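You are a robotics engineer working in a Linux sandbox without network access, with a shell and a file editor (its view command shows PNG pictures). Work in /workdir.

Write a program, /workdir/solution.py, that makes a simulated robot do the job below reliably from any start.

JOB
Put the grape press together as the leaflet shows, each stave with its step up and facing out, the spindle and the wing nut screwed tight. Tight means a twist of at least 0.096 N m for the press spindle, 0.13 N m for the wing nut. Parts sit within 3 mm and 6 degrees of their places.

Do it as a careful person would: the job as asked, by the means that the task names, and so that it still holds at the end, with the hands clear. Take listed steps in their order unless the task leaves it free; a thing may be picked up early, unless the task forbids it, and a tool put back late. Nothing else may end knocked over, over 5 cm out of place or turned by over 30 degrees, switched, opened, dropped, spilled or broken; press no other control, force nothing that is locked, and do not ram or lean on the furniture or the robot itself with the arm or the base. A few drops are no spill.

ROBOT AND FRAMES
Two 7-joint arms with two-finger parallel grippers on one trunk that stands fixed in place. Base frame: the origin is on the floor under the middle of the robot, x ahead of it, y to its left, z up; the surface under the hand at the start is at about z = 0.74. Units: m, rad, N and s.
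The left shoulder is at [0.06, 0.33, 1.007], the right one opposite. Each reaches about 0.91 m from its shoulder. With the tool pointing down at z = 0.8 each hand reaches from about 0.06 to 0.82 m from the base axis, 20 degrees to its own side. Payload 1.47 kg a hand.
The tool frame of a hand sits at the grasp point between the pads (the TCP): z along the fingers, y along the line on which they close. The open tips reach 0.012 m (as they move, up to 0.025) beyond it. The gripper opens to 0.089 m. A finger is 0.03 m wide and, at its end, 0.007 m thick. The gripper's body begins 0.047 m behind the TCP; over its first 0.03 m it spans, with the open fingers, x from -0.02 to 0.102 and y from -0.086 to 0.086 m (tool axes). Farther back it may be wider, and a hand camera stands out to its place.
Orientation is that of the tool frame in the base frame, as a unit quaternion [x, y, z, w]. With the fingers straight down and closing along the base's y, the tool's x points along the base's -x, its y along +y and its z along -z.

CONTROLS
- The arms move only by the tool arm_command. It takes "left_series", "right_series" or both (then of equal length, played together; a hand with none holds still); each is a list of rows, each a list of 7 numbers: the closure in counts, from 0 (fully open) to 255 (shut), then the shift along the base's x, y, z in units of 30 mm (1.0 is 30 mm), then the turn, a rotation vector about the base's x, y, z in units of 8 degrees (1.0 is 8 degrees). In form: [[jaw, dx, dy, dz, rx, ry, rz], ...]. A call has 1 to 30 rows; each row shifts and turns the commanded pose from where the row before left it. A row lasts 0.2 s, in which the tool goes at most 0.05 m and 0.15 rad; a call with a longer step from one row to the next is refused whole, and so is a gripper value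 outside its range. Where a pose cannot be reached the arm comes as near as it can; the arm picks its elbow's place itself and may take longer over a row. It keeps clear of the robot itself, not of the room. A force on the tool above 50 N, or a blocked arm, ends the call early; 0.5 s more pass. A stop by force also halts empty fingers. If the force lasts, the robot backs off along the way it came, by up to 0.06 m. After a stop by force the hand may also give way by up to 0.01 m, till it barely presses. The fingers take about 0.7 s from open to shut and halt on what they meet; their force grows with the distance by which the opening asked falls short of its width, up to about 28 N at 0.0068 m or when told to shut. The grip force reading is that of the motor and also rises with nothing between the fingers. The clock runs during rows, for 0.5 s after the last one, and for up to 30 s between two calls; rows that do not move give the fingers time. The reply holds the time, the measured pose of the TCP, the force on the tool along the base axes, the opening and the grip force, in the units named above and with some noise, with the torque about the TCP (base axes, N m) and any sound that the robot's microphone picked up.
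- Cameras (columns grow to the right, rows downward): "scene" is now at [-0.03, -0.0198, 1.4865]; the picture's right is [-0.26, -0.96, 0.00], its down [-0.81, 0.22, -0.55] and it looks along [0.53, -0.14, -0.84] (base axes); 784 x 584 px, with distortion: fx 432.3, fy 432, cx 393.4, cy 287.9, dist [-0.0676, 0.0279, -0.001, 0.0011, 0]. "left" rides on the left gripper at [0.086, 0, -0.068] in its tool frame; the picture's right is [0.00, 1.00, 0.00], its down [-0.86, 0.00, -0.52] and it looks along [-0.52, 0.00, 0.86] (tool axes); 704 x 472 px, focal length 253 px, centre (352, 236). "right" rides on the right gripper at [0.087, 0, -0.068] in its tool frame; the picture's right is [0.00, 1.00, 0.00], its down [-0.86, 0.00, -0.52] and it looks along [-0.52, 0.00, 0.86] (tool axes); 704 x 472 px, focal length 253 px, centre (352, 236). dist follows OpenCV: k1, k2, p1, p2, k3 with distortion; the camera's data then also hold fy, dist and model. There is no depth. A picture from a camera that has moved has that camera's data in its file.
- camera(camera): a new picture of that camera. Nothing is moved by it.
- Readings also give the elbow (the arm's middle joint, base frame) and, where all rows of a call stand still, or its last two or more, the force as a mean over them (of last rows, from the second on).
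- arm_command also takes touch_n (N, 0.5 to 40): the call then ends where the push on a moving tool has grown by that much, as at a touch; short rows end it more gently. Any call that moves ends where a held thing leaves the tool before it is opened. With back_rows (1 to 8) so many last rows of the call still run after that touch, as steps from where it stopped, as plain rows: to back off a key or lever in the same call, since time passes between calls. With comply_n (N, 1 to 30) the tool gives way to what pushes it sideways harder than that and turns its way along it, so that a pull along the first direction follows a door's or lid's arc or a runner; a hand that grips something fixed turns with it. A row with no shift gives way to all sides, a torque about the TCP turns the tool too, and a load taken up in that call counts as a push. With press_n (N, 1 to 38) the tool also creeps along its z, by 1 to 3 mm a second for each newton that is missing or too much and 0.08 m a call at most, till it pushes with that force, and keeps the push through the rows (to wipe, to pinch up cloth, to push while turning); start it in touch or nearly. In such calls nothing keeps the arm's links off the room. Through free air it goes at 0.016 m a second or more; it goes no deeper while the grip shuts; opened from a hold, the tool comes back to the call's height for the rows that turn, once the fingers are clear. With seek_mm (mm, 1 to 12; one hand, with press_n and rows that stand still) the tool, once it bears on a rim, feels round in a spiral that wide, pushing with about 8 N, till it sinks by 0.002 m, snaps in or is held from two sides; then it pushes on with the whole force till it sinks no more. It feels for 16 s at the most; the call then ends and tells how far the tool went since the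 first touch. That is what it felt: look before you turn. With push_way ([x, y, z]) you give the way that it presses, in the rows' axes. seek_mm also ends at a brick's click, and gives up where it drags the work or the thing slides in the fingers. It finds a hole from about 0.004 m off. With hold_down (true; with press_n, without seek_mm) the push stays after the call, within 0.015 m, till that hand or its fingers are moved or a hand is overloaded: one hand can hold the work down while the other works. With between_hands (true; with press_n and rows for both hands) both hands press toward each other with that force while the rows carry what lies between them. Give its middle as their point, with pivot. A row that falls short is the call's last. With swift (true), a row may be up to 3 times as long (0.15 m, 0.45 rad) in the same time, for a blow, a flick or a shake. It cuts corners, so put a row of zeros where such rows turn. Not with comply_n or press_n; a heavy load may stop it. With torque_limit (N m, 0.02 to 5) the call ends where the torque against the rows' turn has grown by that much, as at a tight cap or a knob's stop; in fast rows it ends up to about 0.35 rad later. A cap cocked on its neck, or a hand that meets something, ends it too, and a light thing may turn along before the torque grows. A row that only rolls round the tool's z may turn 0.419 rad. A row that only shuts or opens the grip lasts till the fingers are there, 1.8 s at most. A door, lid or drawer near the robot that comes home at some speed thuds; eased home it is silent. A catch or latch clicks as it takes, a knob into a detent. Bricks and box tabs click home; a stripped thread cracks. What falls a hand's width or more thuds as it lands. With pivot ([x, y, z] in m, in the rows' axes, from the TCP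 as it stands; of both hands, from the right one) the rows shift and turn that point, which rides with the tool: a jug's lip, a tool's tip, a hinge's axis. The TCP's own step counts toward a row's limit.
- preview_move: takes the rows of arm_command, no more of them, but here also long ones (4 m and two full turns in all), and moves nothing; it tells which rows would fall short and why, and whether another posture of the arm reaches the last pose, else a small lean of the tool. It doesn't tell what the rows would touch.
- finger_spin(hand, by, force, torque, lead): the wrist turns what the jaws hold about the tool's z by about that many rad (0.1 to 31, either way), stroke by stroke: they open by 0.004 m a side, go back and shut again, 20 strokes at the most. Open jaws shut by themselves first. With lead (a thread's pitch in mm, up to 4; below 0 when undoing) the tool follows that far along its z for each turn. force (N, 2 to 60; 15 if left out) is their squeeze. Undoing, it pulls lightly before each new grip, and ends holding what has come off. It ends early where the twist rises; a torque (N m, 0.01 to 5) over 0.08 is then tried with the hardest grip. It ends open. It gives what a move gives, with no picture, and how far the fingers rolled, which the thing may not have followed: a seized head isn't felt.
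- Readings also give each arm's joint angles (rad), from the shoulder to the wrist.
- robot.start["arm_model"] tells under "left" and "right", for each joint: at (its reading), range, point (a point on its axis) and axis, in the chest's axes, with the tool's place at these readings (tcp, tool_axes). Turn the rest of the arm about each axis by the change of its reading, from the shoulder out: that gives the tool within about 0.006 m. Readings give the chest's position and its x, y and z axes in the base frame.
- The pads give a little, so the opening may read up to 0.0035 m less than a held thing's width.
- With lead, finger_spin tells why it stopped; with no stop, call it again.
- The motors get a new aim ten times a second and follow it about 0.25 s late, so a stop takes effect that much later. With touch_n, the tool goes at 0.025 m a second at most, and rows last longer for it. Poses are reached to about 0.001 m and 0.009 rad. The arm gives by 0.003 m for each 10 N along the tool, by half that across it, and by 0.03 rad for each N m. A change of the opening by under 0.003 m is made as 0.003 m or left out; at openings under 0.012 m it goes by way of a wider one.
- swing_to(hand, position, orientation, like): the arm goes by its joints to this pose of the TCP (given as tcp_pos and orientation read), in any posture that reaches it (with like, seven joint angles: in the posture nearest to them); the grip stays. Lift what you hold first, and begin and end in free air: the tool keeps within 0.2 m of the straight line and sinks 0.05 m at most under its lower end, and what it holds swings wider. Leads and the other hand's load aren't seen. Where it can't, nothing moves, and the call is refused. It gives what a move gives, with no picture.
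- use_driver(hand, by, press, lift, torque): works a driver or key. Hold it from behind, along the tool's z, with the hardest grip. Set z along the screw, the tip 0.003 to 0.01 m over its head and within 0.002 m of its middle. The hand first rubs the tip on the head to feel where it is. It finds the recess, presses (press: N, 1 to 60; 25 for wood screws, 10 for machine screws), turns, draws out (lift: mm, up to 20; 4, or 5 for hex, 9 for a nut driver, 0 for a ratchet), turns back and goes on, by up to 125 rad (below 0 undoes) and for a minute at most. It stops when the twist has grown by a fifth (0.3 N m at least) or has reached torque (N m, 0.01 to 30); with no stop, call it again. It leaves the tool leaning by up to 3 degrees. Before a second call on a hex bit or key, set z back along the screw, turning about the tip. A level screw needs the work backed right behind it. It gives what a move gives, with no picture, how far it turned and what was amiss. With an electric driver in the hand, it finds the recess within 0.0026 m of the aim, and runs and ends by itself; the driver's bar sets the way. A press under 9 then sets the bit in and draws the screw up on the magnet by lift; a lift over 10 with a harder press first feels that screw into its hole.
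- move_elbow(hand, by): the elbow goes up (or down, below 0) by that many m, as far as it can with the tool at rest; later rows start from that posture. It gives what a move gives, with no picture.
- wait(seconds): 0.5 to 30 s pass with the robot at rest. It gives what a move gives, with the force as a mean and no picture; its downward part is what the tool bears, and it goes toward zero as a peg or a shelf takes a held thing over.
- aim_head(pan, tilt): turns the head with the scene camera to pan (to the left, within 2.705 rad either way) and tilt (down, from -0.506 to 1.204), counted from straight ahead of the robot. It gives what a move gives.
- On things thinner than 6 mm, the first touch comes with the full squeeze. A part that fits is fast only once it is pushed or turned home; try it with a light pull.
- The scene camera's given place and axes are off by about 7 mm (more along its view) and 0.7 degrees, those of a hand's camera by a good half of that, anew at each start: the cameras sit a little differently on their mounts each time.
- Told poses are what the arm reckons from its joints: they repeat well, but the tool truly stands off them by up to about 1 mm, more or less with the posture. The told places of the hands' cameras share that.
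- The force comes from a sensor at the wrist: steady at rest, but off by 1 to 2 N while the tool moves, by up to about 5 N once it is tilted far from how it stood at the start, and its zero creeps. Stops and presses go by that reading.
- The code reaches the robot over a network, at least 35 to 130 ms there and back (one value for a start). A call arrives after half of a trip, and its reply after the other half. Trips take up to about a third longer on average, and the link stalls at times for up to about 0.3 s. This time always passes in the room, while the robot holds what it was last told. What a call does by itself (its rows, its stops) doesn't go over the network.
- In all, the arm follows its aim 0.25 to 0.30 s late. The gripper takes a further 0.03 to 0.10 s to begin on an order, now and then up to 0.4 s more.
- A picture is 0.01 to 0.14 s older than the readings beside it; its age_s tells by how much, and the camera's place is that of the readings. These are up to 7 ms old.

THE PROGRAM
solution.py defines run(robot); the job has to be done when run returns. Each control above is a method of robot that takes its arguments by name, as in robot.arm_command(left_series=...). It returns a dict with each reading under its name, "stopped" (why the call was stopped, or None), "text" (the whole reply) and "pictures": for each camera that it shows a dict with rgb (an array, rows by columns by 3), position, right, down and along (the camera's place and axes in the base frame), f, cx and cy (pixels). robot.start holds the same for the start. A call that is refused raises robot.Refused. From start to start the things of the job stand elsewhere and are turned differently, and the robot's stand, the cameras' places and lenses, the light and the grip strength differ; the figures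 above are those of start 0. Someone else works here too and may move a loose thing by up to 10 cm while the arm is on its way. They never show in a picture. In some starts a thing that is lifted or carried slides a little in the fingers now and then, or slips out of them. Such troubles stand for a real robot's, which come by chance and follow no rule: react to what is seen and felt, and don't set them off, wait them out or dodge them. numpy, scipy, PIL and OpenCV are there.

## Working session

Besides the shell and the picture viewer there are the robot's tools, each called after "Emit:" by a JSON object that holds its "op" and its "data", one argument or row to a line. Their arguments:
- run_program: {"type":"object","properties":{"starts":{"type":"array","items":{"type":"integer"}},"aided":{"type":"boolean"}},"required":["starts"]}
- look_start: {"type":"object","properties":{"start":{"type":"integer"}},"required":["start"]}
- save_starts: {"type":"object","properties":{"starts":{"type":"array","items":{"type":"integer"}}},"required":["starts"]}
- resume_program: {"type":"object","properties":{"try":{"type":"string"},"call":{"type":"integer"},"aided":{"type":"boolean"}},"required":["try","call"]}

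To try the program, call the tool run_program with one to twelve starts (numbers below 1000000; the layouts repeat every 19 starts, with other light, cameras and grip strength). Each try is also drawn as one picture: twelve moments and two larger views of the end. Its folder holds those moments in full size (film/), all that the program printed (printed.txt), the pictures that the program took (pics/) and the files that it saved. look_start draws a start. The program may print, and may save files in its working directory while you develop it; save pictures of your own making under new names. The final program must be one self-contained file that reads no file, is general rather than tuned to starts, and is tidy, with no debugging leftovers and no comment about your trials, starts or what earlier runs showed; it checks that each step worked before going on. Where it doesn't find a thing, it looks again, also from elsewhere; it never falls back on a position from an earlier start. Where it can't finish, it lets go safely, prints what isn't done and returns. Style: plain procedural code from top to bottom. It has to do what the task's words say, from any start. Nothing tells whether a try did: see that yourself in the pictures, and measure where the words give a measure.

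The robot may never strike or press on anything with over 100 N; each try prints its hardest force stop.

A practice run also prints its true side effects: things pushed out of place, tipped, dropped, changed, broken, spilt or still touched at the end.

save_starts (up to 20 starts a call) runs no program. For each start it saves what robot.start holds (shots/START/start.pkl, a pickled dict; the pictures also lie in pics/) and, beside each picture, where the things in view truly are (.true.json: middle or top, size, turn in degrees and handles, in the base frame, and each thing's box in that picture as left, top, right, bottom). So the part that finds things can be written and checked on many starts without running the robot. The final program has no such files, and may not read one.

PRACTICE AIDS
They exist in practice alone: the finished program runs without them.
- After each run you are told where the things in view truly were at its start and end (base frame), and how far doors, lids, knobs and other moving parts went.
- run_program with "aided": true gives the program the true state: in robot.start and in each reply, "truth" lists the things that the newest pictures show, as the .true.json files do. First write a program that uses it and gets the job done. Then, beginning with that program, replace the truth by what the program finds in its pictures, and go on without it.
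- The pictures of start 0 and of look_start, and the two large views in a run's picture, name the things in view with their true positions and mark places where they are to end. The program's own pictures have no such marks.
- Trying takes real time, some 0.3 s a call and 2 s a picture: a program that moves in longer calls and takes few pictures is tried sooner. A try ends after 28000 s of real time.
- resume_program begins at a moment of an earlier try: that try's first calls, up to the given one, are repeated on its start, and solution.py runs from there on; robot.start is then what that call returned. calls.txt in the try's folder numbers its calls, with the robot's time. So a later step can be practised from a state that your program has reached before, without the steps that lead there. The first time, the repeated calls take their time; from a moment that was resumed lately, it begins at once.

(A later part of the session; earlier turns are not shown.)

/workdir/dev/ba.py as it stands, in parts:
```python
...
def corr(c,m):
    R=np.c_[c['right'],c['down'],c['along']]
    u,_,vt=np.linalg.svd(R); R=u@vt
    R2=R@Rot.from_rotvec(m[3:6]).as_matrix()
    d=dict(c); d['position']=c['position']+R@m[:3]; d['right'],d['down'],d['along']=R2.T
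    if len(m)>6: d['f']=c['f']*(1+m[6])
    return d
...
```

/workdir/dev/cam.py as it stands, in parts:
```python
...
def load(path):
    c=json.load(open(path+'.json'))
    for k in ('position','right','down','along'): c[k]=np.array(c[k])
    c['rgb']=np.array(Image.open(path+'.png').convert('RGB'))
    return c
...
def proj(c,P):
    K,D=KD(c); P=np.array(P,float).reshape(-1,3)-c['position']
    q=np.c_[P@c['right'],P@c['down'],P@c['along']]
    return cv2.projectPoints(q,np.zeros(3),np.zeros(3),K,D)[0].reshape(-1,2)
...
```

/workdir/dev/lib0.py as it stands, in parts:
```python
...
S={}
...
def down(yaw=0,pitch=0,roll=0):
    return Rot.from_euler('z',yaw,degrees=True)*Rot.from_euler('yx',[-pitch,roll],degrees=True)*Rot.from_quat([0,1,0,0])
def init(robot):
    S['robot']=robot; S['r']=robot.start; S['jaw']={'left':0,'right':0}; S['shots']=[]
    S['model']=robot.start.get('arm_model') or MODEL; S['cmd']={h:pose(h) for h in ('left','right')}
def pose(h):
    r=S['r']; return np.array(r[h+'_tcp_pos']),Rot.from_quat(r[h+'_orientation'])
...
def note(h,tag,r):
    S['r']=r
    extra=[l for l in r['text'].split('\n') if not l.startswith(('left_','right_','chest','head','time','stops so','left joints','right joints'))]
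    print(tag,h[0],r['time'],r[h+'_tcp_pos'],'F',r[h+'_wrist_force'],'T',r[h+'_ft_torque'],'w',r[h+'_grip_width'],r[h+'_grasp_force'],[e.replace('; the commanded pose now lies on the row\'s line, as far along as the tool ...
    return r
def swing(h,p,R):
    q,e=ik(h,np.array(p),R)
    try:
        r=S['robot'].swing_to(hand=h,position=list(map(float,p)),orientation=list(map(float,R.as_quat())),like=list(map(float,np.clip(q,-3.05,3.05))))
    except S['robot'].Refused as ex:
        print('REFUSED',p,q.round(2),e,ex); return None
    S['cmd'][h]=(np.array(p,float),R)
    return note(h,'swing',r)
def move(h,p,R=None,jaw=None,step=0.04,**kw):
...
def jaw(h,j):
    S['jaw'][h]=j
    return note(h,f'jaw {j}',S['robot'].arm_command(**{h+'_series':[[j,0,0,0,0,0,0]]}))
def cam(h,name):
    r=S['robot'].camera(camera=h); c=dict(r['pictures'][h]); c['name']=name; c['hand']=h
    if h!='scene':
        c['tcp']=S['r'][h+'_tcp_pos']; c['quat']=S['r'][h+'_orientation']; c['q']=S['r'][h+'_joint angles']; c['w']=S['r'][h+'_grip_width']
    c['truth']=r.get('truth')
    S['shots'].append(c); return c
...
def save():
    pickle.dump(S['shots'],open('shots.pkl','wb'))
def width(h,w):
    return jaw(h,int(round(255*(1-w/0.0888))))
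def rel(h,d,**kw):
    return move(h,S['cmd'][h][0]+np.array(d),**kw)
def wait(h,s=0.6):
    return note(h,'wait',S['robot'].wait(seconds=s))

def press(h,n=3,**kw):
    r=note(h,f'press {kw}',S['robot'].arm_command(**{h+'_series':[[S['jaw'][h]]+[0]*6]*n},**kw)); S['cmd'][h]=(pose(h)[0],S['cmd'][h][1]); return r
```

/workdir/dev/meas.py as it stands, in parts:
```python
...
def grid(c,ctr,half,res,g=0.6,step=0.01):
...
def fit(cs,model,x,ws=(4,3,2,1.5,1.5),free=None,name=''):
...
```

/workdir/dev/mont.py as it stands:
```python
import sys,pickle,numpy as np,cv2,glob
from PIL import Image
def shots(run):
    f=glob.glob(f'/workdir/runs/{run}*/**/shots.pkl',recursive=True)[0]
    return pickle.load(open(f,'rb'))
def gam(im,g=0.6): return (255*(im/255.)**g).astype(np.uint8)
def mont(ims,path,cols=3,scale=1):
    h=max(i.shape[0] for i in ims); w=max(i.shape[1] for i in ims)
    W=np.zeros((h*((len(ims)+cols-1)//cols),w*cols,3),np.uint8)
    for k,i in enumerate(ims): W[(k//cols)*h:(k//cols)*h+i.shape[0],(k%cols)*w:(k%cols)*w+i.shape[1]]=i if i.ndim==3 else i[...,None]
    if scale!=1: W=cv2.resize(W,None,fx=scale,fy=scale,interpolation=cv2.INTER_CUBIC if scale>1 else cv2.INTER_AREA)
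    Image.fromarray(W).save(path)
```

Emit:
{"op": "resume_program", "data": {
  "try": "004_start0",
  "call": 51,
  "aided": true
}}

```text
start 0: the program ran to its end; ended at 168 s after 47 calls; force stops 0; side effects: none; picture: runs/006_start0/film.png
truly, at the start (base frame, m): press base middle [0.499, -0.19, 0.774], turned -90.0 degrees; drain disc middle [0.357, -0.57, 0.748], turned 14.0 degrees; pocket hoop middle [0.545, -0.44, 0.751], turned -90.0 degrees; oak stave middle [0.539, 0.227, 0.798], turned -92.0 degrees; oak stave middle [0.538, 0.177, 0.798], turned -92.0 degrees; oak stave middle [0.536, 0.127, 0.798], turned -92.0 degrees; oak stave middle [0.534, 0.077, 0.798], turned -92.0 degrees; oak stave middle [0.532, 0.027, 0.798], turned -92.0 degrees; oak stave middle [0.53, -0.023, 0.798], turned -92.0 degrees; oak stave middle [0.599, 0.225, 0.798], turned -92.0 degrees; oak stave middle [0.598, 0.175, 0.798], turned -92.0 degrees; oak stave middle [0.596, 0.125, 0.798], turned -92.0 degrees; oak stave middle [0.594, 0.075, 0.798], turned -92.0 degrees; oak stave middle [0.592, 0.025, 0.798], turned -92.0 degrees; oak stave middle [0.59, -0.025, 0.798], turned -92.0 degrees; top hoop middle [0.373, 0.066, 0.75], turned -82.0 degrees
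truly, at the end (base frame, m): press base middle [0.499, -0.19, 0.774], turned -90.0 degrees; drain disc middle [0.512, -0.19, 0.788], turned 17.0 degrees; pocket hoop middle [0.513, -0.189, 0.791], turned -90.0 degrees; oak stave middle [0.539, 0.227, 0.798], turned -92.0 degrees; oak stave middle [0.538, 0.177, 0.798], turned -92.0 degrees; oak stave middle [0.536, 0.127, 0.798], turned -92.0 degrees; oak stave middle [0.534, 0.077, 0.798], turned -92.0 degrees; oak stave middle [0.532, 0.027, 0.798], turned -92.0 degrees; oak stave middle [0.475, -0.126, 0.832], turned -150.0 degrees; oak stave middle [0.599, 0.225, 0.798], turned -92.0 degrees; oak stave middle [0.598, 0.175, 0.798], turned -92.0 degrees; oak stave middle [0.596, 0.125, 0.798], turned -92.0 degrees; oak stave middle [0.594, 0.075, 0.798], turned -92.0 degrees; oak stave middle [0.592, 0.025, 0.798], turned -92.0 degrees; oak stave middle [0.59, -0.025, 0.798], turned -92.0 degrees; top hoop middle [0.373, 0.066, 0.75], turned -82.0 degrees
-0.8] 0.9145
move l 110.1 [0.4773, -0.1268, 0.9226] F [-0.1, -0.3, -0.9] T [0.04, -0.03, 0.01] w 0.0067 28.0 
move l 111.3 [0.476, -0.1249, 0.9217] F [-0.1, -0.2, -0.8] T [0.03, -0.04, 0.01] w 0.0067 27.4 
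move l 113.0 [0.4757, -0.1253, 0.9164] F [0.0, 0.0, -0.2] T [0.02, -0.01, 0.01] w 0.0067 27.9 ['stopped in row 6 (left hand): TOUCH']
press {'press_n': 8, 'seek_mm': 4} l 119.5 [0.4792, -0.1263, 0.8941] F [0.0, -0.1, -0.1] T [0.01, -0.02, 0.02] w 0.0067 27.8 ['the left tool went since the first touch: [0.0033, -0.0002, -0.022]', 'stopped in row 3 (left hand): it sank and bears again, or is held from two sides; the commanded pose is now the measured one']
## seek 1.5 0 [-0.5 -2.9] 0.8941 [0.966, 0.26, -0.004, 0.004]
wait l 120.7 [0.4791, -0.1265, 0.8941] F [-0.1, 0.0, -0.4] T [0.04, -0.02, 0.02] w 0.0067 28.4 
move l 121.9 [0.4799, -0.1268, 0.9225] F [0.0, -0.2, -0.8] T [0.03, -0.01, 0.01] w 0.0067 28.0 
move l 123.0 [0.4765, -0.1298, 0.921] F [0.0, 0.0, -0.7] T [0.0, -0.01, 0.02] w 0.0067 27.9 
move l 124.8 [0.4762, -0.1299, 0.9156] F [-0.3, 0.2, -0.4] T [-0.03, -0.05, 0.01] w 0.0067 27.3 ['stopped in row 6 (left hand): TOUCH']
press {'press_n': 8, 'seek_mm': 4} l 139.7 [0.4785, -0.1255, 0.8931] F [-0.2, -0.1, 0.1] T [0.1, -0.03, 0.02] w 0.0067 27.9 ['the left tool went since the first touch: [0.0018, 0.0044, -0.0223]', 'stopped in row 3 (left hand): it sank and bears again, or is held from two sides; the commanded pose is now the measured one']
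## seek -1.5 1.5 [ 0.5 -2.7] 0.8931 [0.965, 0.262, 0.0, 0.004]
wait l 140.8 [0.4785, -0.1255, 0.8931] F [-0.1, -0.3, -0.4] T [0.09, 0.0, 0.02] w 0.0067 27.3 
move l 142.0 [0.4784, -0.1253, 0.9224] F [-0.4, -0.3, -0.7] T [0.04, -0.07, 0.01] w 0.0067 27.2 
move l 143.2 [0.479, -0.1265, 0.921] F [-0.2, -0.5, -0.9] T [0.07, -0.05, 0.01] w 0.0067 28.3 
move l 145.2 [0.479, -0.126, 0.914] F [-0.3, -0.1, -0.8] T [0.06, -0.02, 0.02] w 0.0067 27.9 ['stopped in row 7 (left hand): TOUCH']
press {'press_n': 8, 'seek_mm': 4} l 163.6 [0.4759, -0.126, 0.8923] F [0.5, -0.6, 6.6] T [0.14, -0.13, 0.0] w 0.0067 28.1 ['the left tool went since the first touch: [-0.0033, 0.0006, -0.0009]']
## seek 0 -2.5 [ 1.4 -0.2] 0.8923 [0.964, 0.264, 0.003, 0.011]
wait l 164.8 [0.4759, -0.126, 0.8923] F [0.4, -0.6, 6.5] T [0.14, -0.13, 0.0] w 0.0067 27.8 
jaw 198 l 166.2 [0.4758, -0.1258, 0.8921] F [-0.3, -0.4, -0.5] T [0.06, -0.05, 0.0] w 0.0199 0.0 
move l 167.6 [0.4744, -0.1243, 0.9269] F [-0.2, -0.5, -0.6] T [0.07, -0.04, 0.01] w 0.0199 0.0
```

```bash
cd /workdir; grep -E '##|press|jaw' runs/006*/printed.txt | cut -c1-420; python3 - <<'E'
import sys; sys.path.insert(0,'dev')
from mont import *
s=shots('006')
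mont([gam(s[i]['rgb'][60:420,200:504],0.6) for i in range(5)],'pics/a.png',5,1.3)
E
```

```text
jaw 169 l 68.6 [0.35, 0.2001, 1.0797] F [-0.1, -0.2, -0.1] T [0.02, -0.03, 0.01] w 0.03 0.1 
jaw 255 l 73.1 [0.5328, -0.0226, 0.86] F [-0.1, 0.0, -0.1] T [0.01, -0.05, 0.01] w 0.0067 27.9 
## 0 0 True [-0.5 -0.1] 0.9091
## 0.6 0 True [0.2 0.2] 0.9091
## 1.2 0 True [0.7 0.1] 0.9092
## -0.6 0 True [-0.5  0.1] 0.9097
## -1.2 0 False [-1.5  0.1] 0.9145
## 0 0.6 True [0.1 0.2] 0.909
## 0 1.2 True [0.4 0.9] 0.9095
## 0 -0.6 True [ 0.4 -0.5] 0.9097
## 0 -1.2 False [-0.5 -0.8] 0.9145
press {'press_n': 8, 'seek_mm': 4} l 119.5 [0.4792, -0.1263, 0.8941] F [0.0, -0.1, -0.1] T [0.01, -0.02, 0.02] w 0.0067 27.8 ['the left tool went since the first touch: [0.0033, -0.0002, -0.022]', 'stopped in row 3 (left hand): it sank and bears again, or is held from two sides; the commanded pose is now the measured one']
## seek 1.5 0 [-0.5 -2.9] 0.8941 [0.966, 0.26, -0.004, 0.004]
press {'press_n': 8, 'seek_mm': 4} l 139.7 [0.4785, -0.1255, 0.8931] F [-0.2, -0.1, 0.1] T [0.1, -0.03, 0.02] w 0.0067 27.9 ['the left tool went since the first touch: [0.0018, 0.0044, -0.0223]', 'stopped in row 3 (left hand): it sank and bears again, or is held from two sides; the commanded pose is now the measured one']
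## seek -1.5 1.5 [ 0.5 -2.7] 0.8931 [0.965, 0.262, 0.0, 0.004]
press {'press_n': 8, 'seek_mm': 4} l 163.6 [0.4759, -0.126, 0.8923] F [0.5, -0.6, 6.6] T [0.14, -0.13, 0.0] w 0.0067 28.1 ['the left tool went since the first touch: [-0.0033, 0.0006, -0.0009]']
## seek 0 -2.5 [ 1.4 -0.2] 0.8923 [0.964, 0.264, 0.003, 0.011]
jaw 198 l 166.2 [0.4758, -0.1258, 0.8921] F [-0.3, -0.4, -0.5] T [0.06, -0.05, 0.0] w 0.0199 0.0 
```

View /workdir/pics/a.png

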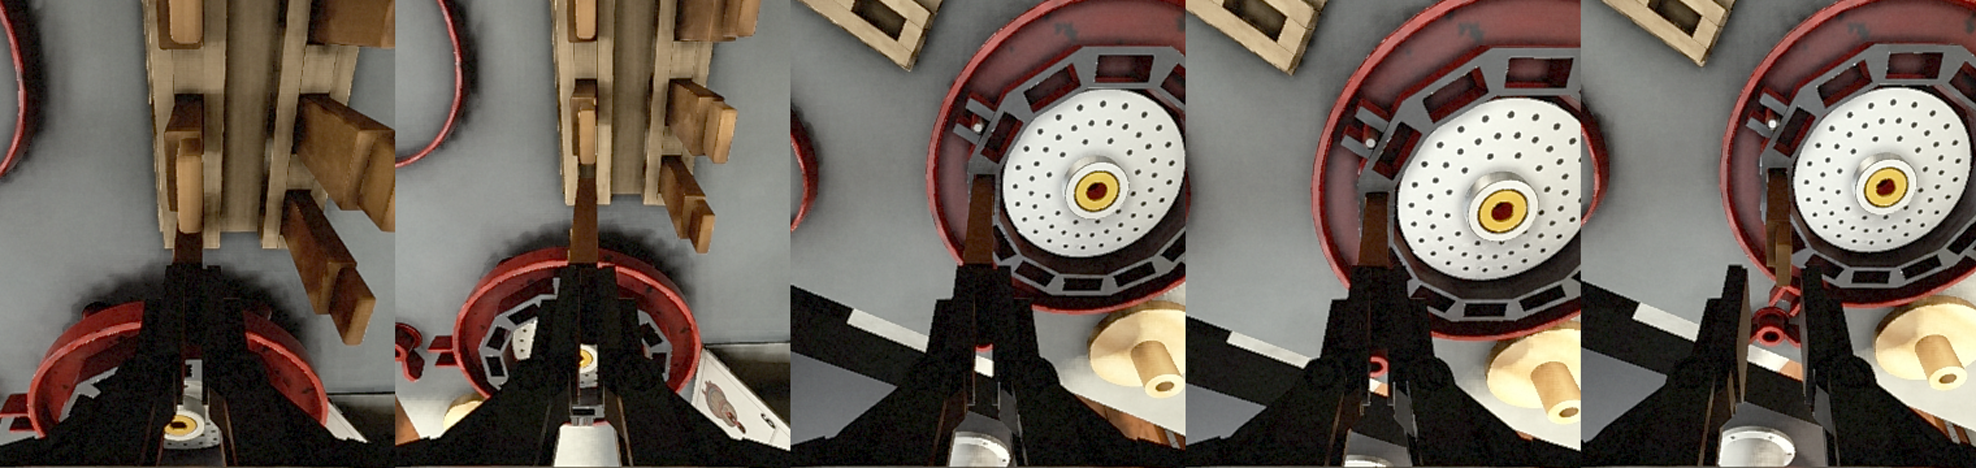

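```bash
cd /workdir; cat >> dev/lib0.py <<'E'
def spin(h,**kw):
    r=note(h,f'spin {kw}',S['robot'].finger_spin(hand=h,**kw)); S['cmd'][h]=pose(h); S['jaw'][h]=int(round(255*(1-r[h+'_grip_width']/0.0888))); print('   yaw',Rot.from_quat(r[h+'_orientation']).as_euler('xyz',degrees=True).round(1),r[h+'_joint angles']); return r
E
cat > dev/e5.py <<'E'
def run(robot):
    init(robot); h='right'
    width(h,0.04)
    swing(h,[0.5406,-0.6152,0.96],down(-90))
    move(h,[0.5406,-0.6152,0.8917]); jaw(h,255); cam(h,'gripped'); rel(h,[0,0,0.07],step=0.02); wait(h); cam(h,'held')
    swing(h,[0.40,-0.14,1.05],down(90))
    swing('left',[0.40,0.0,1.0],down(-90,45)); wait('left'); cam('left','side'); cam(h,'held')
    swing('left',[0.35,0.2,1.08],down(-80))
    C=np.array([0.5128,-0.1907,0])
    swing(h,C+[0,0,0.98],down(180))
    move(h,C+[0,0,0.955]); cam(h,'over')
    move(h,C+[0,0,0.92],touch_n=3,step=0.002); wait(h); cam(h,'touch')
    press(h,press_n=6,seek_mm=3); wait(h); cam(h,'seek')
    spin(h,by=6.28,lead=2,torque=0.12); cam(h,'spun')
    spin(h,by=31,lead=2,torque=0.12); cam(h,'spun')
    save()
E
cat dev/lib0.py dev/e5.py > solution.py
```

```text
(no output)
```

Emit:
{"op": "resume_program", "data": {
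  "try": "004_start0",
  "call": 51,
  "aided": true
}}

```text
start 0: the program ran to its end; ended at 194 s after 27 calls; force stops 0; side effects: none; picture: runs/007_start0/film.png
truly, at the start (base frame, m): press base middle [0.499, -0.19, 0.774], turned -90.0 degrees; drain disc middle [0.357, -0.57, 0.748], turned 14.0 degrees; pocket hoop middle [0.545, -0.44, 0.751], turned -90.0 degrees; oak stave middle [0.539, 0.227, 0.798], turned -92.0 degrees; oak stave middle [0.538, 0.177, 0.798], turned -92.0 degrees; oak stave middle [0.536, 0.127, 0.798], turned -92.0 degrees; oak stave middle [0.534, 0.077, 0.798], turned -92.0 degrees; oak stave middle [0.532, 0.027, 0.798], turned -92.0 degrees; oak stave middle [0.53, -0.023, 0.798], turned -92.0 degrees; oak stave middle [0.599, 0.225, 0.798], turned -92.0 degrees; oak stave middle [0.598, 0.175, 0.798], turned -92.0 degrees; oak stave middle [0.596, 0.125, 0.798], turned -92.0 degrees; oak stave middle [0.594, 0.075, 0.798], turned -92.0 degrees; oak stave middle [0.592, 0.025, 0.798], turned -92.0 degrees; oak stave middle [0.59, -0.025, 0.798], turned -92.0 degrees; top hoop middle [0.373, 0.066, 0.75], turned -82.0 degrees
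truly, at the end (base frame, m): press base middle [0.499, -0.19, 0.774], turned -90.0 degrees; drain disc middle [0.512, -0.19, 0.788], turned 17.0 degrees; pocket hoop middle [0.512, -0.19, 0.791], turned -90.0 degrees; oak stave middle [0.539, 0.227, 0.798], turned -92.0 degrees; oak stave middle [0.538, 0.177, 0.798], turned -92.0 degrees; oak stave middle [0.536, 0.127, 0.798], turned -92.0 degrees; oak stave middle [0.534, 0.077, 0.798], turned -92.0 degrees; oak stave middle [0.532, 0.027, 0.798], turned -92.0 degrees; oak stave middle [0.53, -0.023, 0.798], turned -92.0 degrees; oak stave middle [0.599, 0.225, 0.798], turned -92.0 degrees; oak stave middle [0.598, 0.175, 0.798], turned -92.0 degrees; oak stave middle [0.596, 0.125, 0.798], turned -92.0 degrees; oak stave middle [0.594, 0.075, 0.798], turned -92.0 degrees; oak stave middle [0.592, 0.025, 0.798], turned -92.0 degrees; oak stave middle [0.59, -0.025, 0.798], turned -92.0 degrees; top hoop middle [0.373, 0.066, 0.75], turned -82.0 degrees
jaw 140 r 69.2 [0.3503, -0.4998, 1.0996] F [0.3, 0.1, 0.3] T [-0.01, 0.04, 0.0] w 0.0397 0.1 
swing r 73.5 [0.5401, -0.6151, 0.9595] F [-0.1, 0.0, -0.2] T [0.0, -0.02, 0.01] w 0.0397 0.1 
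move r 74.9 [0.5403, -0.6151, 0.8916] F [-0.2, 0.1, -0.1] T [-0.01, -0.03, 0.0] w 0.0397 0.0 
jaw 255 r 76.0 [0.5403, -0.6151, 0.8918] F [-0.2, 0.0, 0.1] T [0.0, -0.04, 0.0] w 0.0155 28.2 
move r 77.9 [0.5407, -0.615, 0.9615] F [0.1, 0.2, -1.9] T [-0.03, 0.01, 0.0] w 0.0155 27.8 
wait r 79.1 [0.5406, -0.6149, 0.9613] F [0.1, 0.4, -2.0] T [-0.06, 0.01, 0.0] w 0.0155 27.8 
swing r 84.6 [0.4003, -0.1399, 1.0504] F [-0.3, -0.1, -2.4] T [0.01, -0.05, 0.01] w 0.0155 27.6 
swing l 86.5 [0.3996, -0.0001, 1.0001] F [-0.3, -0.1, -0.4] T [-0.03, -0.03, 0.05] w 0.0888 0.0 
wait l 87.7 [0.3996, 0.0001, 1.0003] F [-0.3, 0.0, -0.3] T [-0.03, -0.03, 0.05] w 0.0888 0.0 
swing l 89.9 [0.3503, 0.2003, 1.0798] F [-0.2, -0.3, -0.7] T [0.04, -0.03, 0.0] w 0.0888 0.0 
swing r 92.7 [0.5127, -0.1906, 0.9801] F [0.1, 0.0, -2.2] T [0.0, 0.02, 0.0] w 0.0155 28.3 
move r 93.8 [0.5129, -0.1913, 0.9546] F [-0.2, 0.1, -2.1] T [-0.02, -0.02, 0.0] w 0.0155 27.8 
move r 96.3 [0.5123, -0.1904, 0.9418] F [-0.5, 0.2, -2.7] T [-0.01, -0.04, 0.0] w 0.0155 28.2 ['stopped in row 9 (right hand): TOUCH']
wait r 97.5 [0.5123, -0.1904, 0.9418] F [-0.5, 0.2, -3.1] T [-0.02, -0.02, 0.0] w 0.0155 28.1 
press {'press_n': 6, 'seek_mm': 3} r 106.3 [0.5118, -0.1903, 0.9416] F [0.0, -0.6, -1.7] T [-0.01, -0.09, 0.02] w 0.0155 27.9 ['the right tool went since the first touch: [-0.0006, 0.0001, -0.0002]', 'stopped in row 3 (right hand): it sank and bears again, or is held from two sides; the commanded pose is now the measured one']
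wait r 107.5 [0.5118, -0.1903, 0.9416] F [-0.3, -0.4, -2.6] T [-0.06, -0.06, 0.02] w 0.0155 27.7 
spin {'by': 6.28, 'lead': 2, 'torque': 0.12} r 133.9 [0.5122, -0.1903, 0.9394] F [-0.1, -0.2, -0.3] T [0.03, -0.01, 0.01] w 0.0248 0.0 ['fingers rolled: 6.283', 'strokes: 4']
   yaw [ 1.794e+02 -1.000e+00  1.000e-01] [0.312, 0.031, -0.005, 2.089, -0.017, 1.007, 0.314]
spin {'by': 31, 'lead': 2, 'torque': 0.12} r 193.6 [0.5117, -0.1902, 0.9334] F [0.0, -0.1, 0.1] T [0.01, 0.0, 0.0] w 0.0248 0.0 ['fingers rolled: 17.977', 'strokes: 7']
   yaw [-179.1    0.2 -130.4] [0.223, 0.038, 0.082, 2.1, -0.016, 0.995, 2.588]
```

```bash
cd /workdir; python3 - <<'E'
import sys; sys.path.insert(0,'dev')
from mont import *
s=shots('007')
mont([gam(s[i]['rgb'][60:420,200:504],0.6) for i in range(len(s)) if i!=0],'pics/a.png',4,1.6)
E
```

```text
(no output)
```

View /workdir/pics/a.png

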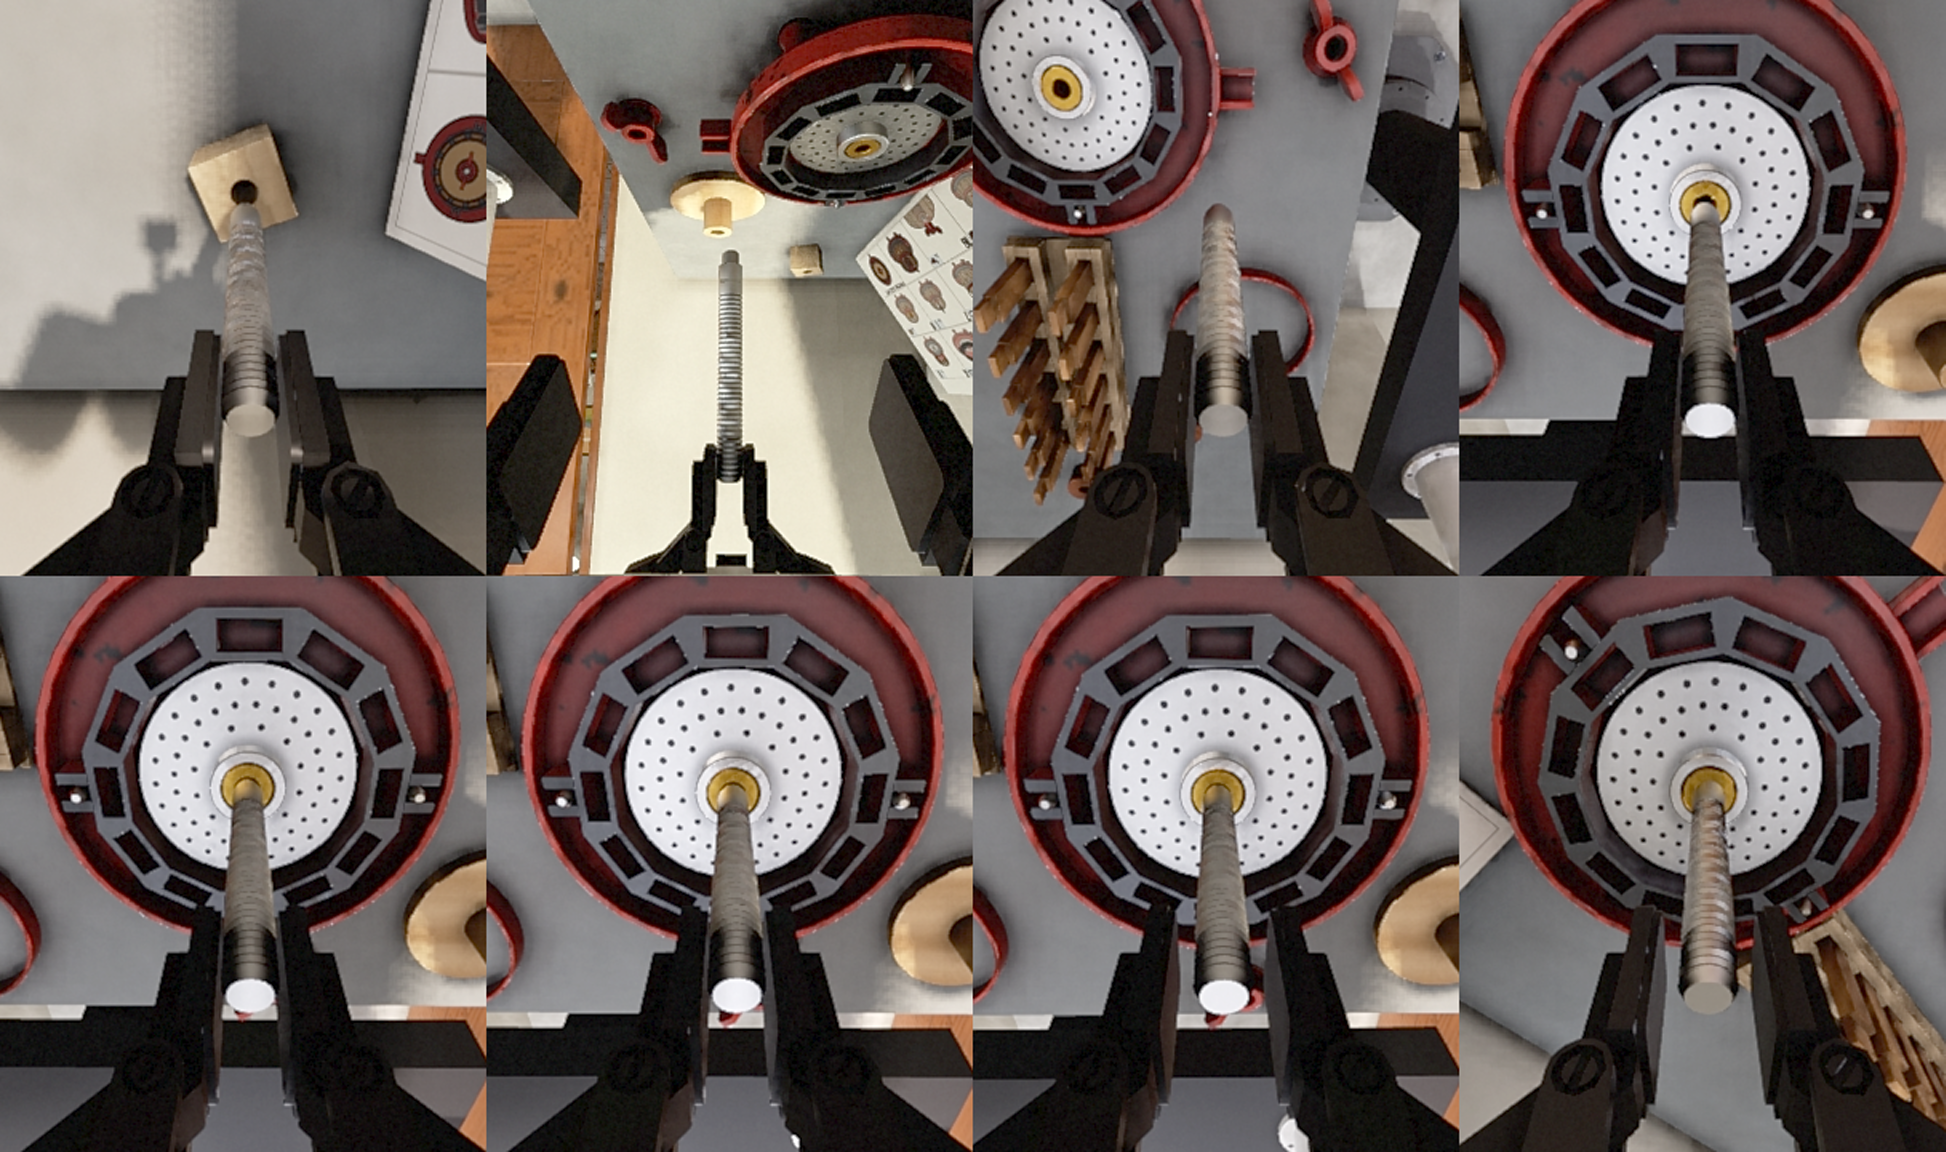

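```bash
cd /workdir; tail -4 runs/007_start0/calls.txt; cat >> dev/lib0.py <<'E'
def turn(h,deg,n=1,**kw):
    r=note(h,f'turn {deg}',S['robot'].arm_command(**{h+'_series':[[S['jaw'][h],0,0,0,0,0,deg/n/8]]*n},**kw))
    S['cmd'][h]=(S['cmd'][h][0],pose(h)[1]); return r
def tipdepth(w): return 0.012+np.sqrt(0.055**2-(w/2-0.009)**2)-0.042
E
cat > dev/e6.py <<'E'
def run(robot):
    init(robot); h='right'
    print({k:v for k,v in robot.start.items() if not k.startswith(('left','right','chest','pictures','truth','text'))})
    S['jaw'][h]=184
    C=np.array([0.5124,-0.1905,0])
    move(h,C+[0,0,0.9334],down(180)); jaw(h,255); wait(h)
    for i in range(7):
        r=turn(h,-2)
        if abs(r['right_ft_torque'][2])>0.17: break
    width(h,0.05); rel(h,[0,0,0.05]); cam(h,'spindle'); move(h,S['cmd'][h][0],down(90)); cam(h,'spindle')
    width(h,0.06)
    P=np.array([0.3817,-0.3837,0])
    swing(h,P+[0,0,0.96],down(-160))
    move(h,P+[0,0,0.796-0.012+0.024]); jaw(h,255); cam(h,'gripped')
    move(h,P+[0,0,1.02]); cam(h,'held')
    move(h,C+[0,0,1.02]); move(h,C+[0,0,1.005]); cam(h,'over')
    r=move(h,C+[0,0,0.97],touch_n=3,step=0.003)
    if r['stopped']: press(h,press_n=5,seek_mm=3)
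    r=move(h,[*pose(h)[0][:2],0.86],touch_n=4,step=0.005); wait(h); cam(h,'down')
    swing('left',[0.51,-0.04,0.93],down(-90,45)); cam('left','side')
    swing('left',[0.35,0.2,1.08],down(-80))
    width(h,0.05); rel(h,[0,0,0.12]); cam(h,'plate'); move(h,S['cmd'][h][0],down(100)); cam(h,'plate')
    save()
E
cat dev/lib0.py dev/e6.py > solution.py
```

```text
75 133.9 s finger_spin
76 134.0 s camera
77 193.6 s finger_spin
78 193.7 s camera
```

Emit:
{"op": "resume_program", "data": {
  "try": "007_start0",
  "call": 77,
  "aided": true
}}

```text
start 0: the program ran to its end; ended at 245 s after 37 calls; force stops 0; side effects: none; picture: runs/008_start0/film.png
truly, at the start (base frame, m): press base middle [0.499, -0.19, 0.774], turned -90.0 degrees; drain disc middle [0.357, -0.57, 0.748], turned 14.0 degrees; pocket hoop middle [0.545, -0.44, 0.751], turned -90.0 degrees; oak stave middle [0.539, 0.227, 0.798], turned -92.0 degrees; oak stave middle [0.538, 0.177, 0.798], turned -92.0 degrees; oak stave middle [0.536, 0.127, 0.798], turned -92.0 degrees; oak stave middle [0.534, 0.077, 0.798], turned -92.0 degrees; oak stave middle [0.532, 0.027, 0.798], turned -92.0 degrees; oak stave middle [0.53, -0.023, 0.798], turned -92.0 degrees; oak stave middle [0.599, 0.225, 0.798], turned -92.0 degrees; oak stave middle [0.598, 0.175, 0.798], turned -92.0 degrees; oak stave middle [0.596, 0.125, 0.798], turned -92.0 degrees; oak stave middle [0.594, 0.075, 0.798], turned -92.0 degrees; oak stave middle [0.592, 0.025, 0.798], turned -92.0 degrees; oak stave middle [0.59, -0.025, 0.798], turned -92.0 degrees; top hoop middle [0.373, 0.066, 0.75], turned -82.0 degrees
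truly, at the end (base frame, m): press base middle [0.499, -0.19, 0.774], turned -90.0 degrees; drain disc middle [0.512, -0.19, 0.788], turned 17.0 degrees; pocket hoop middle [0.512, -0.19, 0.791], turned -90.0 degrees; oak stave middle [0.539, 0.227, 0.798], turned -92.0 degrees; oak stave middle [0.538, 0.177, 0.798], turned -92.0 degrees; oak stave middle [0.536, 0.127, 0.798], turned -92.0 degrees; oak stave middle [0.534, 0.077, 0.798], turned -92.0 degrees; oak stave middle [0.532, 0.027, 0.798], turned -92.0 degrees; oak stave middle [0.53, -0.023, 0.798], turned -92.0 degrees; oak stave middle [0.599, 0.225, 0.798], turned -92.0 degrees; oak stave middle [0.598, 0.175, 0.798], turned -92.0 degrees; oak stave middle [0.596, 0.125, 0.798], turned -92.0 degrees; oak stave middle [0.594, 0.075, 0.798], turned -92.0 degrees; oak stave middle [0.592, 0.025, 0.798], turned -92.0 degrees; oak stave middle [0.59, -0.025, 0.798], turned -92.0 degrees; top hoop middle [0.373, 0.066, 0.75], turned -82.0 degrees
 0.9337] F [-0.2, -0.9, 0.0] T [-0.04, -0.01, -0.01] w 0.016 27.8 
turn -2 r 201.1 [0.5116, -0.1903, 0.9337] F [-0.2, -0.5, -0.1] T [-0.02, -0.02, 0.01] w 0.016 28.2 
turn -2 r 201.9 [0.5116, -0.1903, 0.9337] F [-0.2, -0.2, -0.1] T [-0.02, -0.04, 0.01] w 0.016 28.0 
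turn -2 r 202.7 [0.5116, -0.1903, 0.9337] F [-0.2, 0.0, -0.4] T [-0.02, -0.05, 0.01] w 0.016 28.2 
turn -2 r 203.5 [0.5116, -0.1903, 0.9336] F [-0.2, 0.2, -0.2] T [-0.04, -0.02, 0.0] w 0.016 28.3 
turn -2 r 204.2 [0.5116, -0.1903, 0.9336] F [-0.2, 0.3, 0.1] T [-0.05, -0.03, 0.02] w 0.016 27.9 
turn -2 r 205.0 [0.5116, -0.1903, 0.9336] F [-0.3, -0.1, 0.0] T [0.01, -0.05, 0.02] w 0.016 27.9 
turn -2 r 205.8 [0.5116, -0.1903, 0.9336] F [-0.5, 0.0, 0.0] T [0.0, -0.06, 0.01] w 0.016 27.4 
jaw 111 r 207.0 [0.5116, -0.1903, 0.9336] F [-0.4, 0.0, -0.1] T [0.0, -0.06, 0.0] w 0.05 0.2 
move r 208.4 [0.5116, -0.1904, 0.9834] F [-0.3, -0.1, -0.1] T [0.01, -0.05, 0.01] w 0.05 0.1 
move r 211.7 [0.5115, -0.1906, 0.9829] F [-0.2, 0.1, 0.0] T [-0.01, -0.03, 0.0] w 0.05 0.1 
jaw 83 r 212.7 [0.5115, -0.1906, 0.9829] F [-0.2, 0.0, -0.1] T [0.0, -0.04, 0.0] w 0.0601 0.0 
swing r 216.2 [0.3816, -0.3837, 0.9601] F [0.0, 0.1, -0.1] T [-0.02, 0.0, 0.01] w 0.0601 0.1 
move r 217.9 [0.3814, -0.3843, 0.808] F [0.0, -0.2, -0.1] T [0.02, 0.01, 0.01] w 0.0605 0.1 
jaw 255 r 219.6 [0.3812, -0.3843, 0.8081] F [0.1, 0.1, -0.1] T [0.07, -0.02, 0.0] w 0.0353 27.6 
move r 221.9 [0.381, -0.3839, 1.0203] F [0.1, 0.0, -1.7] T [-0.01, 0.02, 0.0] w 0.0353 28.0 
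move r 224.2 [0.5124, -0.1904, 1.0195] F [-0.3, 0.0, -1.4] T [-0.01, -0.04, 0.0] w 0.0353 27.8 
move r 225.4 [0.5125, -0.1904, 1.0047] F [0.1, 0.1, -1.4] T [-0.03, 0.03, 0.0] w 0.0353 28.2 
move r 228.8 [0.5128, -0.1905, 0.97] F [-0.2, -0.1, -1.4] T [0.01, -0.01, 0.0] w 0.0353 27.7 
move r 233.4 [0.5124, -0.1908, 0.8811] F [0.0, 0.2, 0.1] T [-0.05, 0.02, 0.01] w 0.0353 27.6 ['stopped in row 20 (right hand): TOUCH']
wait r 234.6 [0.5124, -0.1908, 0.8811] F [-0.3, -0.1, 0.1] T [-0.03, 0.0, 0.01] w 0.0353 28.5 
swing l 236.7 [0.5098, -0.0393, 0.9292] F [0.1, 0.1, -0.5] T [-0.08, -0.01, 0.0] w 0.0888 0.1 
swing l 238.7 [0.3492, 0.2001, 1.0804] F [-0.4, -0.7, -0.6] T [0.12, -0.06, 0.01] w 0.0888 0.2 
jaw 111 r 239.7 [0.5123, -0.1909, 0.8812] F [-0.3, 0.1, -0.1] T [0.0, -0.04, 0.01] w 0.0496 0.1 
move r 241.5 [0.5125, -0.1906, 1.0007] F [-0.3, -0.2, 0.0] T [0.04, -0.04, 0.0] w 0.0496 0.0 
move r 245.3 [0.5126, -0.1908, 1.0006] F [-0.1, 0.1, -0.2] T [-0.01, -0.01, 0.01] w 0.0496 0.1
```

```bash
cd /workdir; head -14 runs/008*/printed.txt | cut -c1-400; python3 - <<'E'
import sys; sys.path.insert(0,'dev')
from mont import *
s=shots('008')
mont([gam(s[i]['rgb'][30:470,150:554],0.6) for i in (3,4,5,6,7)],'pics/a.png',5,1)
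E
```

```text
{'stopped': None, 'time': 193.6, 'head pan, tilt': [-0.267, 0.991], 'fingers rolled': 17.977, 'strokes': 7, 'arm_model': {'left': {'at': [0.73583, -0.24016, -0.06789, 1.96402, -0.01658, 1.41616, -2.46964], 'range': [[-3.05433, 3.05433], [-2.02458, 2.05949], [-3.05433, 3.05433], [-0.05236, 3.15905], [-3.05433, 3.05433], [-1.65806, 3.10669], [-3.05433, 3.05433]], 'point': [[0.06, 0.33, 0.0], [0.06, 
move r 198.2 [0.5116, -0.1901, 0.9337] F [-0.1, 0.1, 0.1] T [-0.02, -0.02, 0.0] w 0.0248 0.1 
jaw 255 r 199.2 [0.5116, -0.1903, 0.9337] F [-0.2, -0.7, 0.1] T [-0.02, 0.0, 0.0] w 0.016 28.5 
wait r 200.3 [0.5116, -0.1903, 0.9337] F [-0.2, -0.9, 0.0] T [-0.04, -0.01, -0.01] w 0.016 27.8 
turn -2 r 201.1 [0.5116, -0.1903, 0.9337] F [-0.2, -0.5, -0.1] T [-0.02, -0.02, 0.01] w 0.016 28.2 
turn -2 r 201.9 [0.5116, -0.1903, 0.9337] F [-0.2, -0.2, -0.1] T [-0.02, -0.04, 0.01] w 0.016 28.0 
turn -2 r 202.7 [0.5116, -0.1903, 0.9337] F [-0.2, 0.0, -0.4] T [-0.02, -0.05, 0.01] w 0.016 28.2 
turn -2 r 203.5 [0.5116, -0.1903, 0.9336] F [-0.2, 0.2, -0.2] T [-0.04, -0.02, 0.0] w 0.016 28.3 
turn -2 r 204.2 [0.5116, -0.1903, 0.9336] F [-0.2, 0.3, 0.1] T [-0.05, -0.03, 0.02] w 0.016 27.9 
turn -2 r 205.0 [0.5116, -0.1903, 0.9336] F [-0.3, -0.1, 0.0] T [0.01, -0.05, 0.02] w 0.016 27.9 
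turn -2 r 205.8 [0.5116, -0.1903, 0.9336] F [-0.5, 0.0, 0.0] T [0.0, -0.06, 0.01] w 0.016 27.4 
jaw 111 r 207.0 [0.5116, -0.1903, 0.9336] F [-0.4, 0.0, -0.1] T [0.0, -0.06, 0.0] w 0.05 0.2 
move r 208.4 [0.5116, -0.1904, 0.9834] F [-0.3, -0.1, -0.1] T [0.01, -0.05, 0.01] w 0.05 0.1 
move r 211.7 [0.5115, -0.1906, 0.9829] F [-0.2, 0.1, 0.0] T [-0.01, -0.03, 0.0] w 0.05 0.1 
```

View /workdir/pics/a.png

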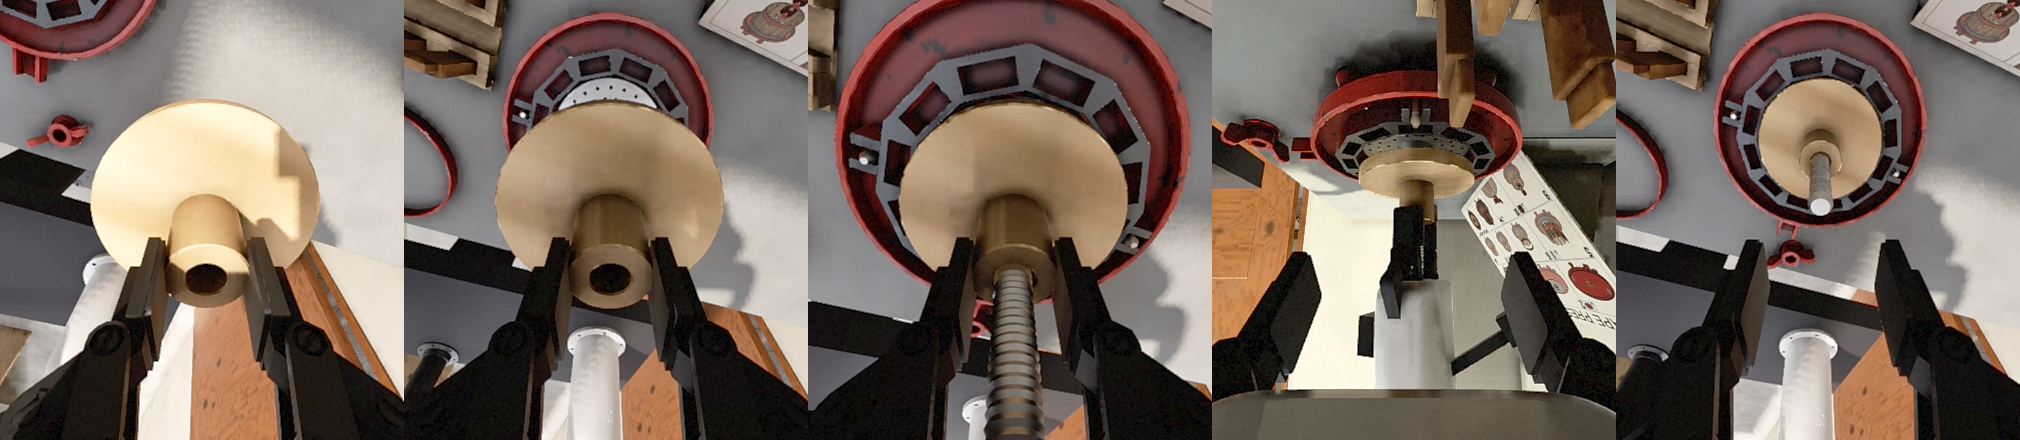

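```bash
cd /workdir; python3 - <<'E'
import sys; sys.path.insert(0,'/workdir/dev')
from meas import *
m=pickle.load(open('dev/m0.pkl','rb'))
L=lambda r:[corr(c,m[c['hand']]) for c in shots(r) if c['hand']!='scene']
s3,s7,s8=L('003'),L('007'),L('008')
fit(s8[:2],circ,[0.512,-0.1905,0.9285,0.006],name='top')
fit(s8[7:9],circ,[0.512,-0.1905,0.9285,0.006],name='top')
fit(s8[7:9],circ,[0.512,-0.1905,0.852,0.018],name='hub')
fit(s8[7:9],circ,[0.512,-0.1905,0.810,0.063],name='plate')
for i in (0,1,3,4,5,6,7,8):
    c=s7[i]; x=fit([c],circ,[*c['tcp'][:2],c['tcp'][2]-0.005,0.0061],free=[0,1,2],name=c['name']+str(c['tcp']))
n=fit(s3[20:23],circ,[0.3128,-0.2154,0.7646,0.009],name='nut hole');n=fit(s3[20:23],circ,[0.3128,-0.2154,0.7646,0.015],name='nut hub')
def vert(c,o,u,half,res,g=0.6):
    a=np.arange(-half[0],half[0],res); z=np.arange(half[1],-half[1],-res); Z,A=np.meshgrid(z,a,indexing='ij')
    P=np.array(o)+A.reshape(-1,1)*np.array(u)+Z.reshape(-1,1)*np.array([0,0,1.])
    uv=proj(c,P).astype(np.float32).reshape(*Z.shape,2)
    im=gam(cv2.remap(c['rgb'],uv[...,0],uv[...,1],cv2.INTER_CUBIC),g).copy()
    for k in np.arange(-0.1,0.1,0.005):
        for l in np.arange(-0.1,0.1,0.005):
            cv2.circle(im,(int((half[0]+k)/res),int((half[1]+l)/res)),1 if abs(k)+abs(l)>1e-4 else 3,(0,255,0),-1)
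    return im
a=np.radians(120)
mont([grid(s3[20],[*n[:2],0.765],0.05,0.0002,step=0.005),grid(s3[21],[*n[:2],0.765],0.05,0.0002,step=0.005),vert(s3[5],[*n[:2],0.765],[np.cos(a),np.sin(a),0],(0.05,0.05),0.0002),vert(s7[2],[0.40,-0.14,0.945],[1,0,0],(0.05,0.05),0.0002)],'pics/a.png',4)
E
```

```text
top [ 512.94 -190.62  928.66    6.16] n 120 med 0.19
top [ 512.85 -190.55  928.78    6.16] n 120 med 0.13
hub [ 513.73 -190.96  852.15   19.07] n 119 med 0.26
plate [ 513.89 -191.    811.18   62.68] n 119 med 0.25
gripped[0.5403, -0.6151, 0.8918] [ 541.4  -615.97  885.9     6.1 ] n 58 med 0.15
held[0.5406, -0.6149, 0.9613] [ 541.44 -615.47  955.82    6.1 ] n 59 med 0.16
held[0.3999, -0.14, 1.0501] [ 400.24 -139.55 1044.3     6.1 ] n 60 med 0.12
over[0.5129, -0.1913, 0.9546] [ 514.58 -191.8   950.38    6.1 ] n 60 med 0.18
touch[0.5123, -0.1904, 0.9418] [ 513.17 -190.72  936.44    6.1 ] n 60 med 0.09
seek[0.5118, -0.1903, 0.9416] [ 513.02 -190.67  936.36    6.1 ] n 60 med 0.11
spun[0.5122, -0.1903, 0.9394] [ 513.41 -190.6   934.69    6.1 ] n 60 med 0.1
spun[0.5117, -0.1902, 0.9334] [ 513.27 -189.58  927.66    6.1 ] n 60 med 0.17
nut hole [ 312.85 -215.39  764.57    9.09] n 180 med 0.21
nut hub [ 313.02 -215.33  764.53   14.32] n 180 med 0.18
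```

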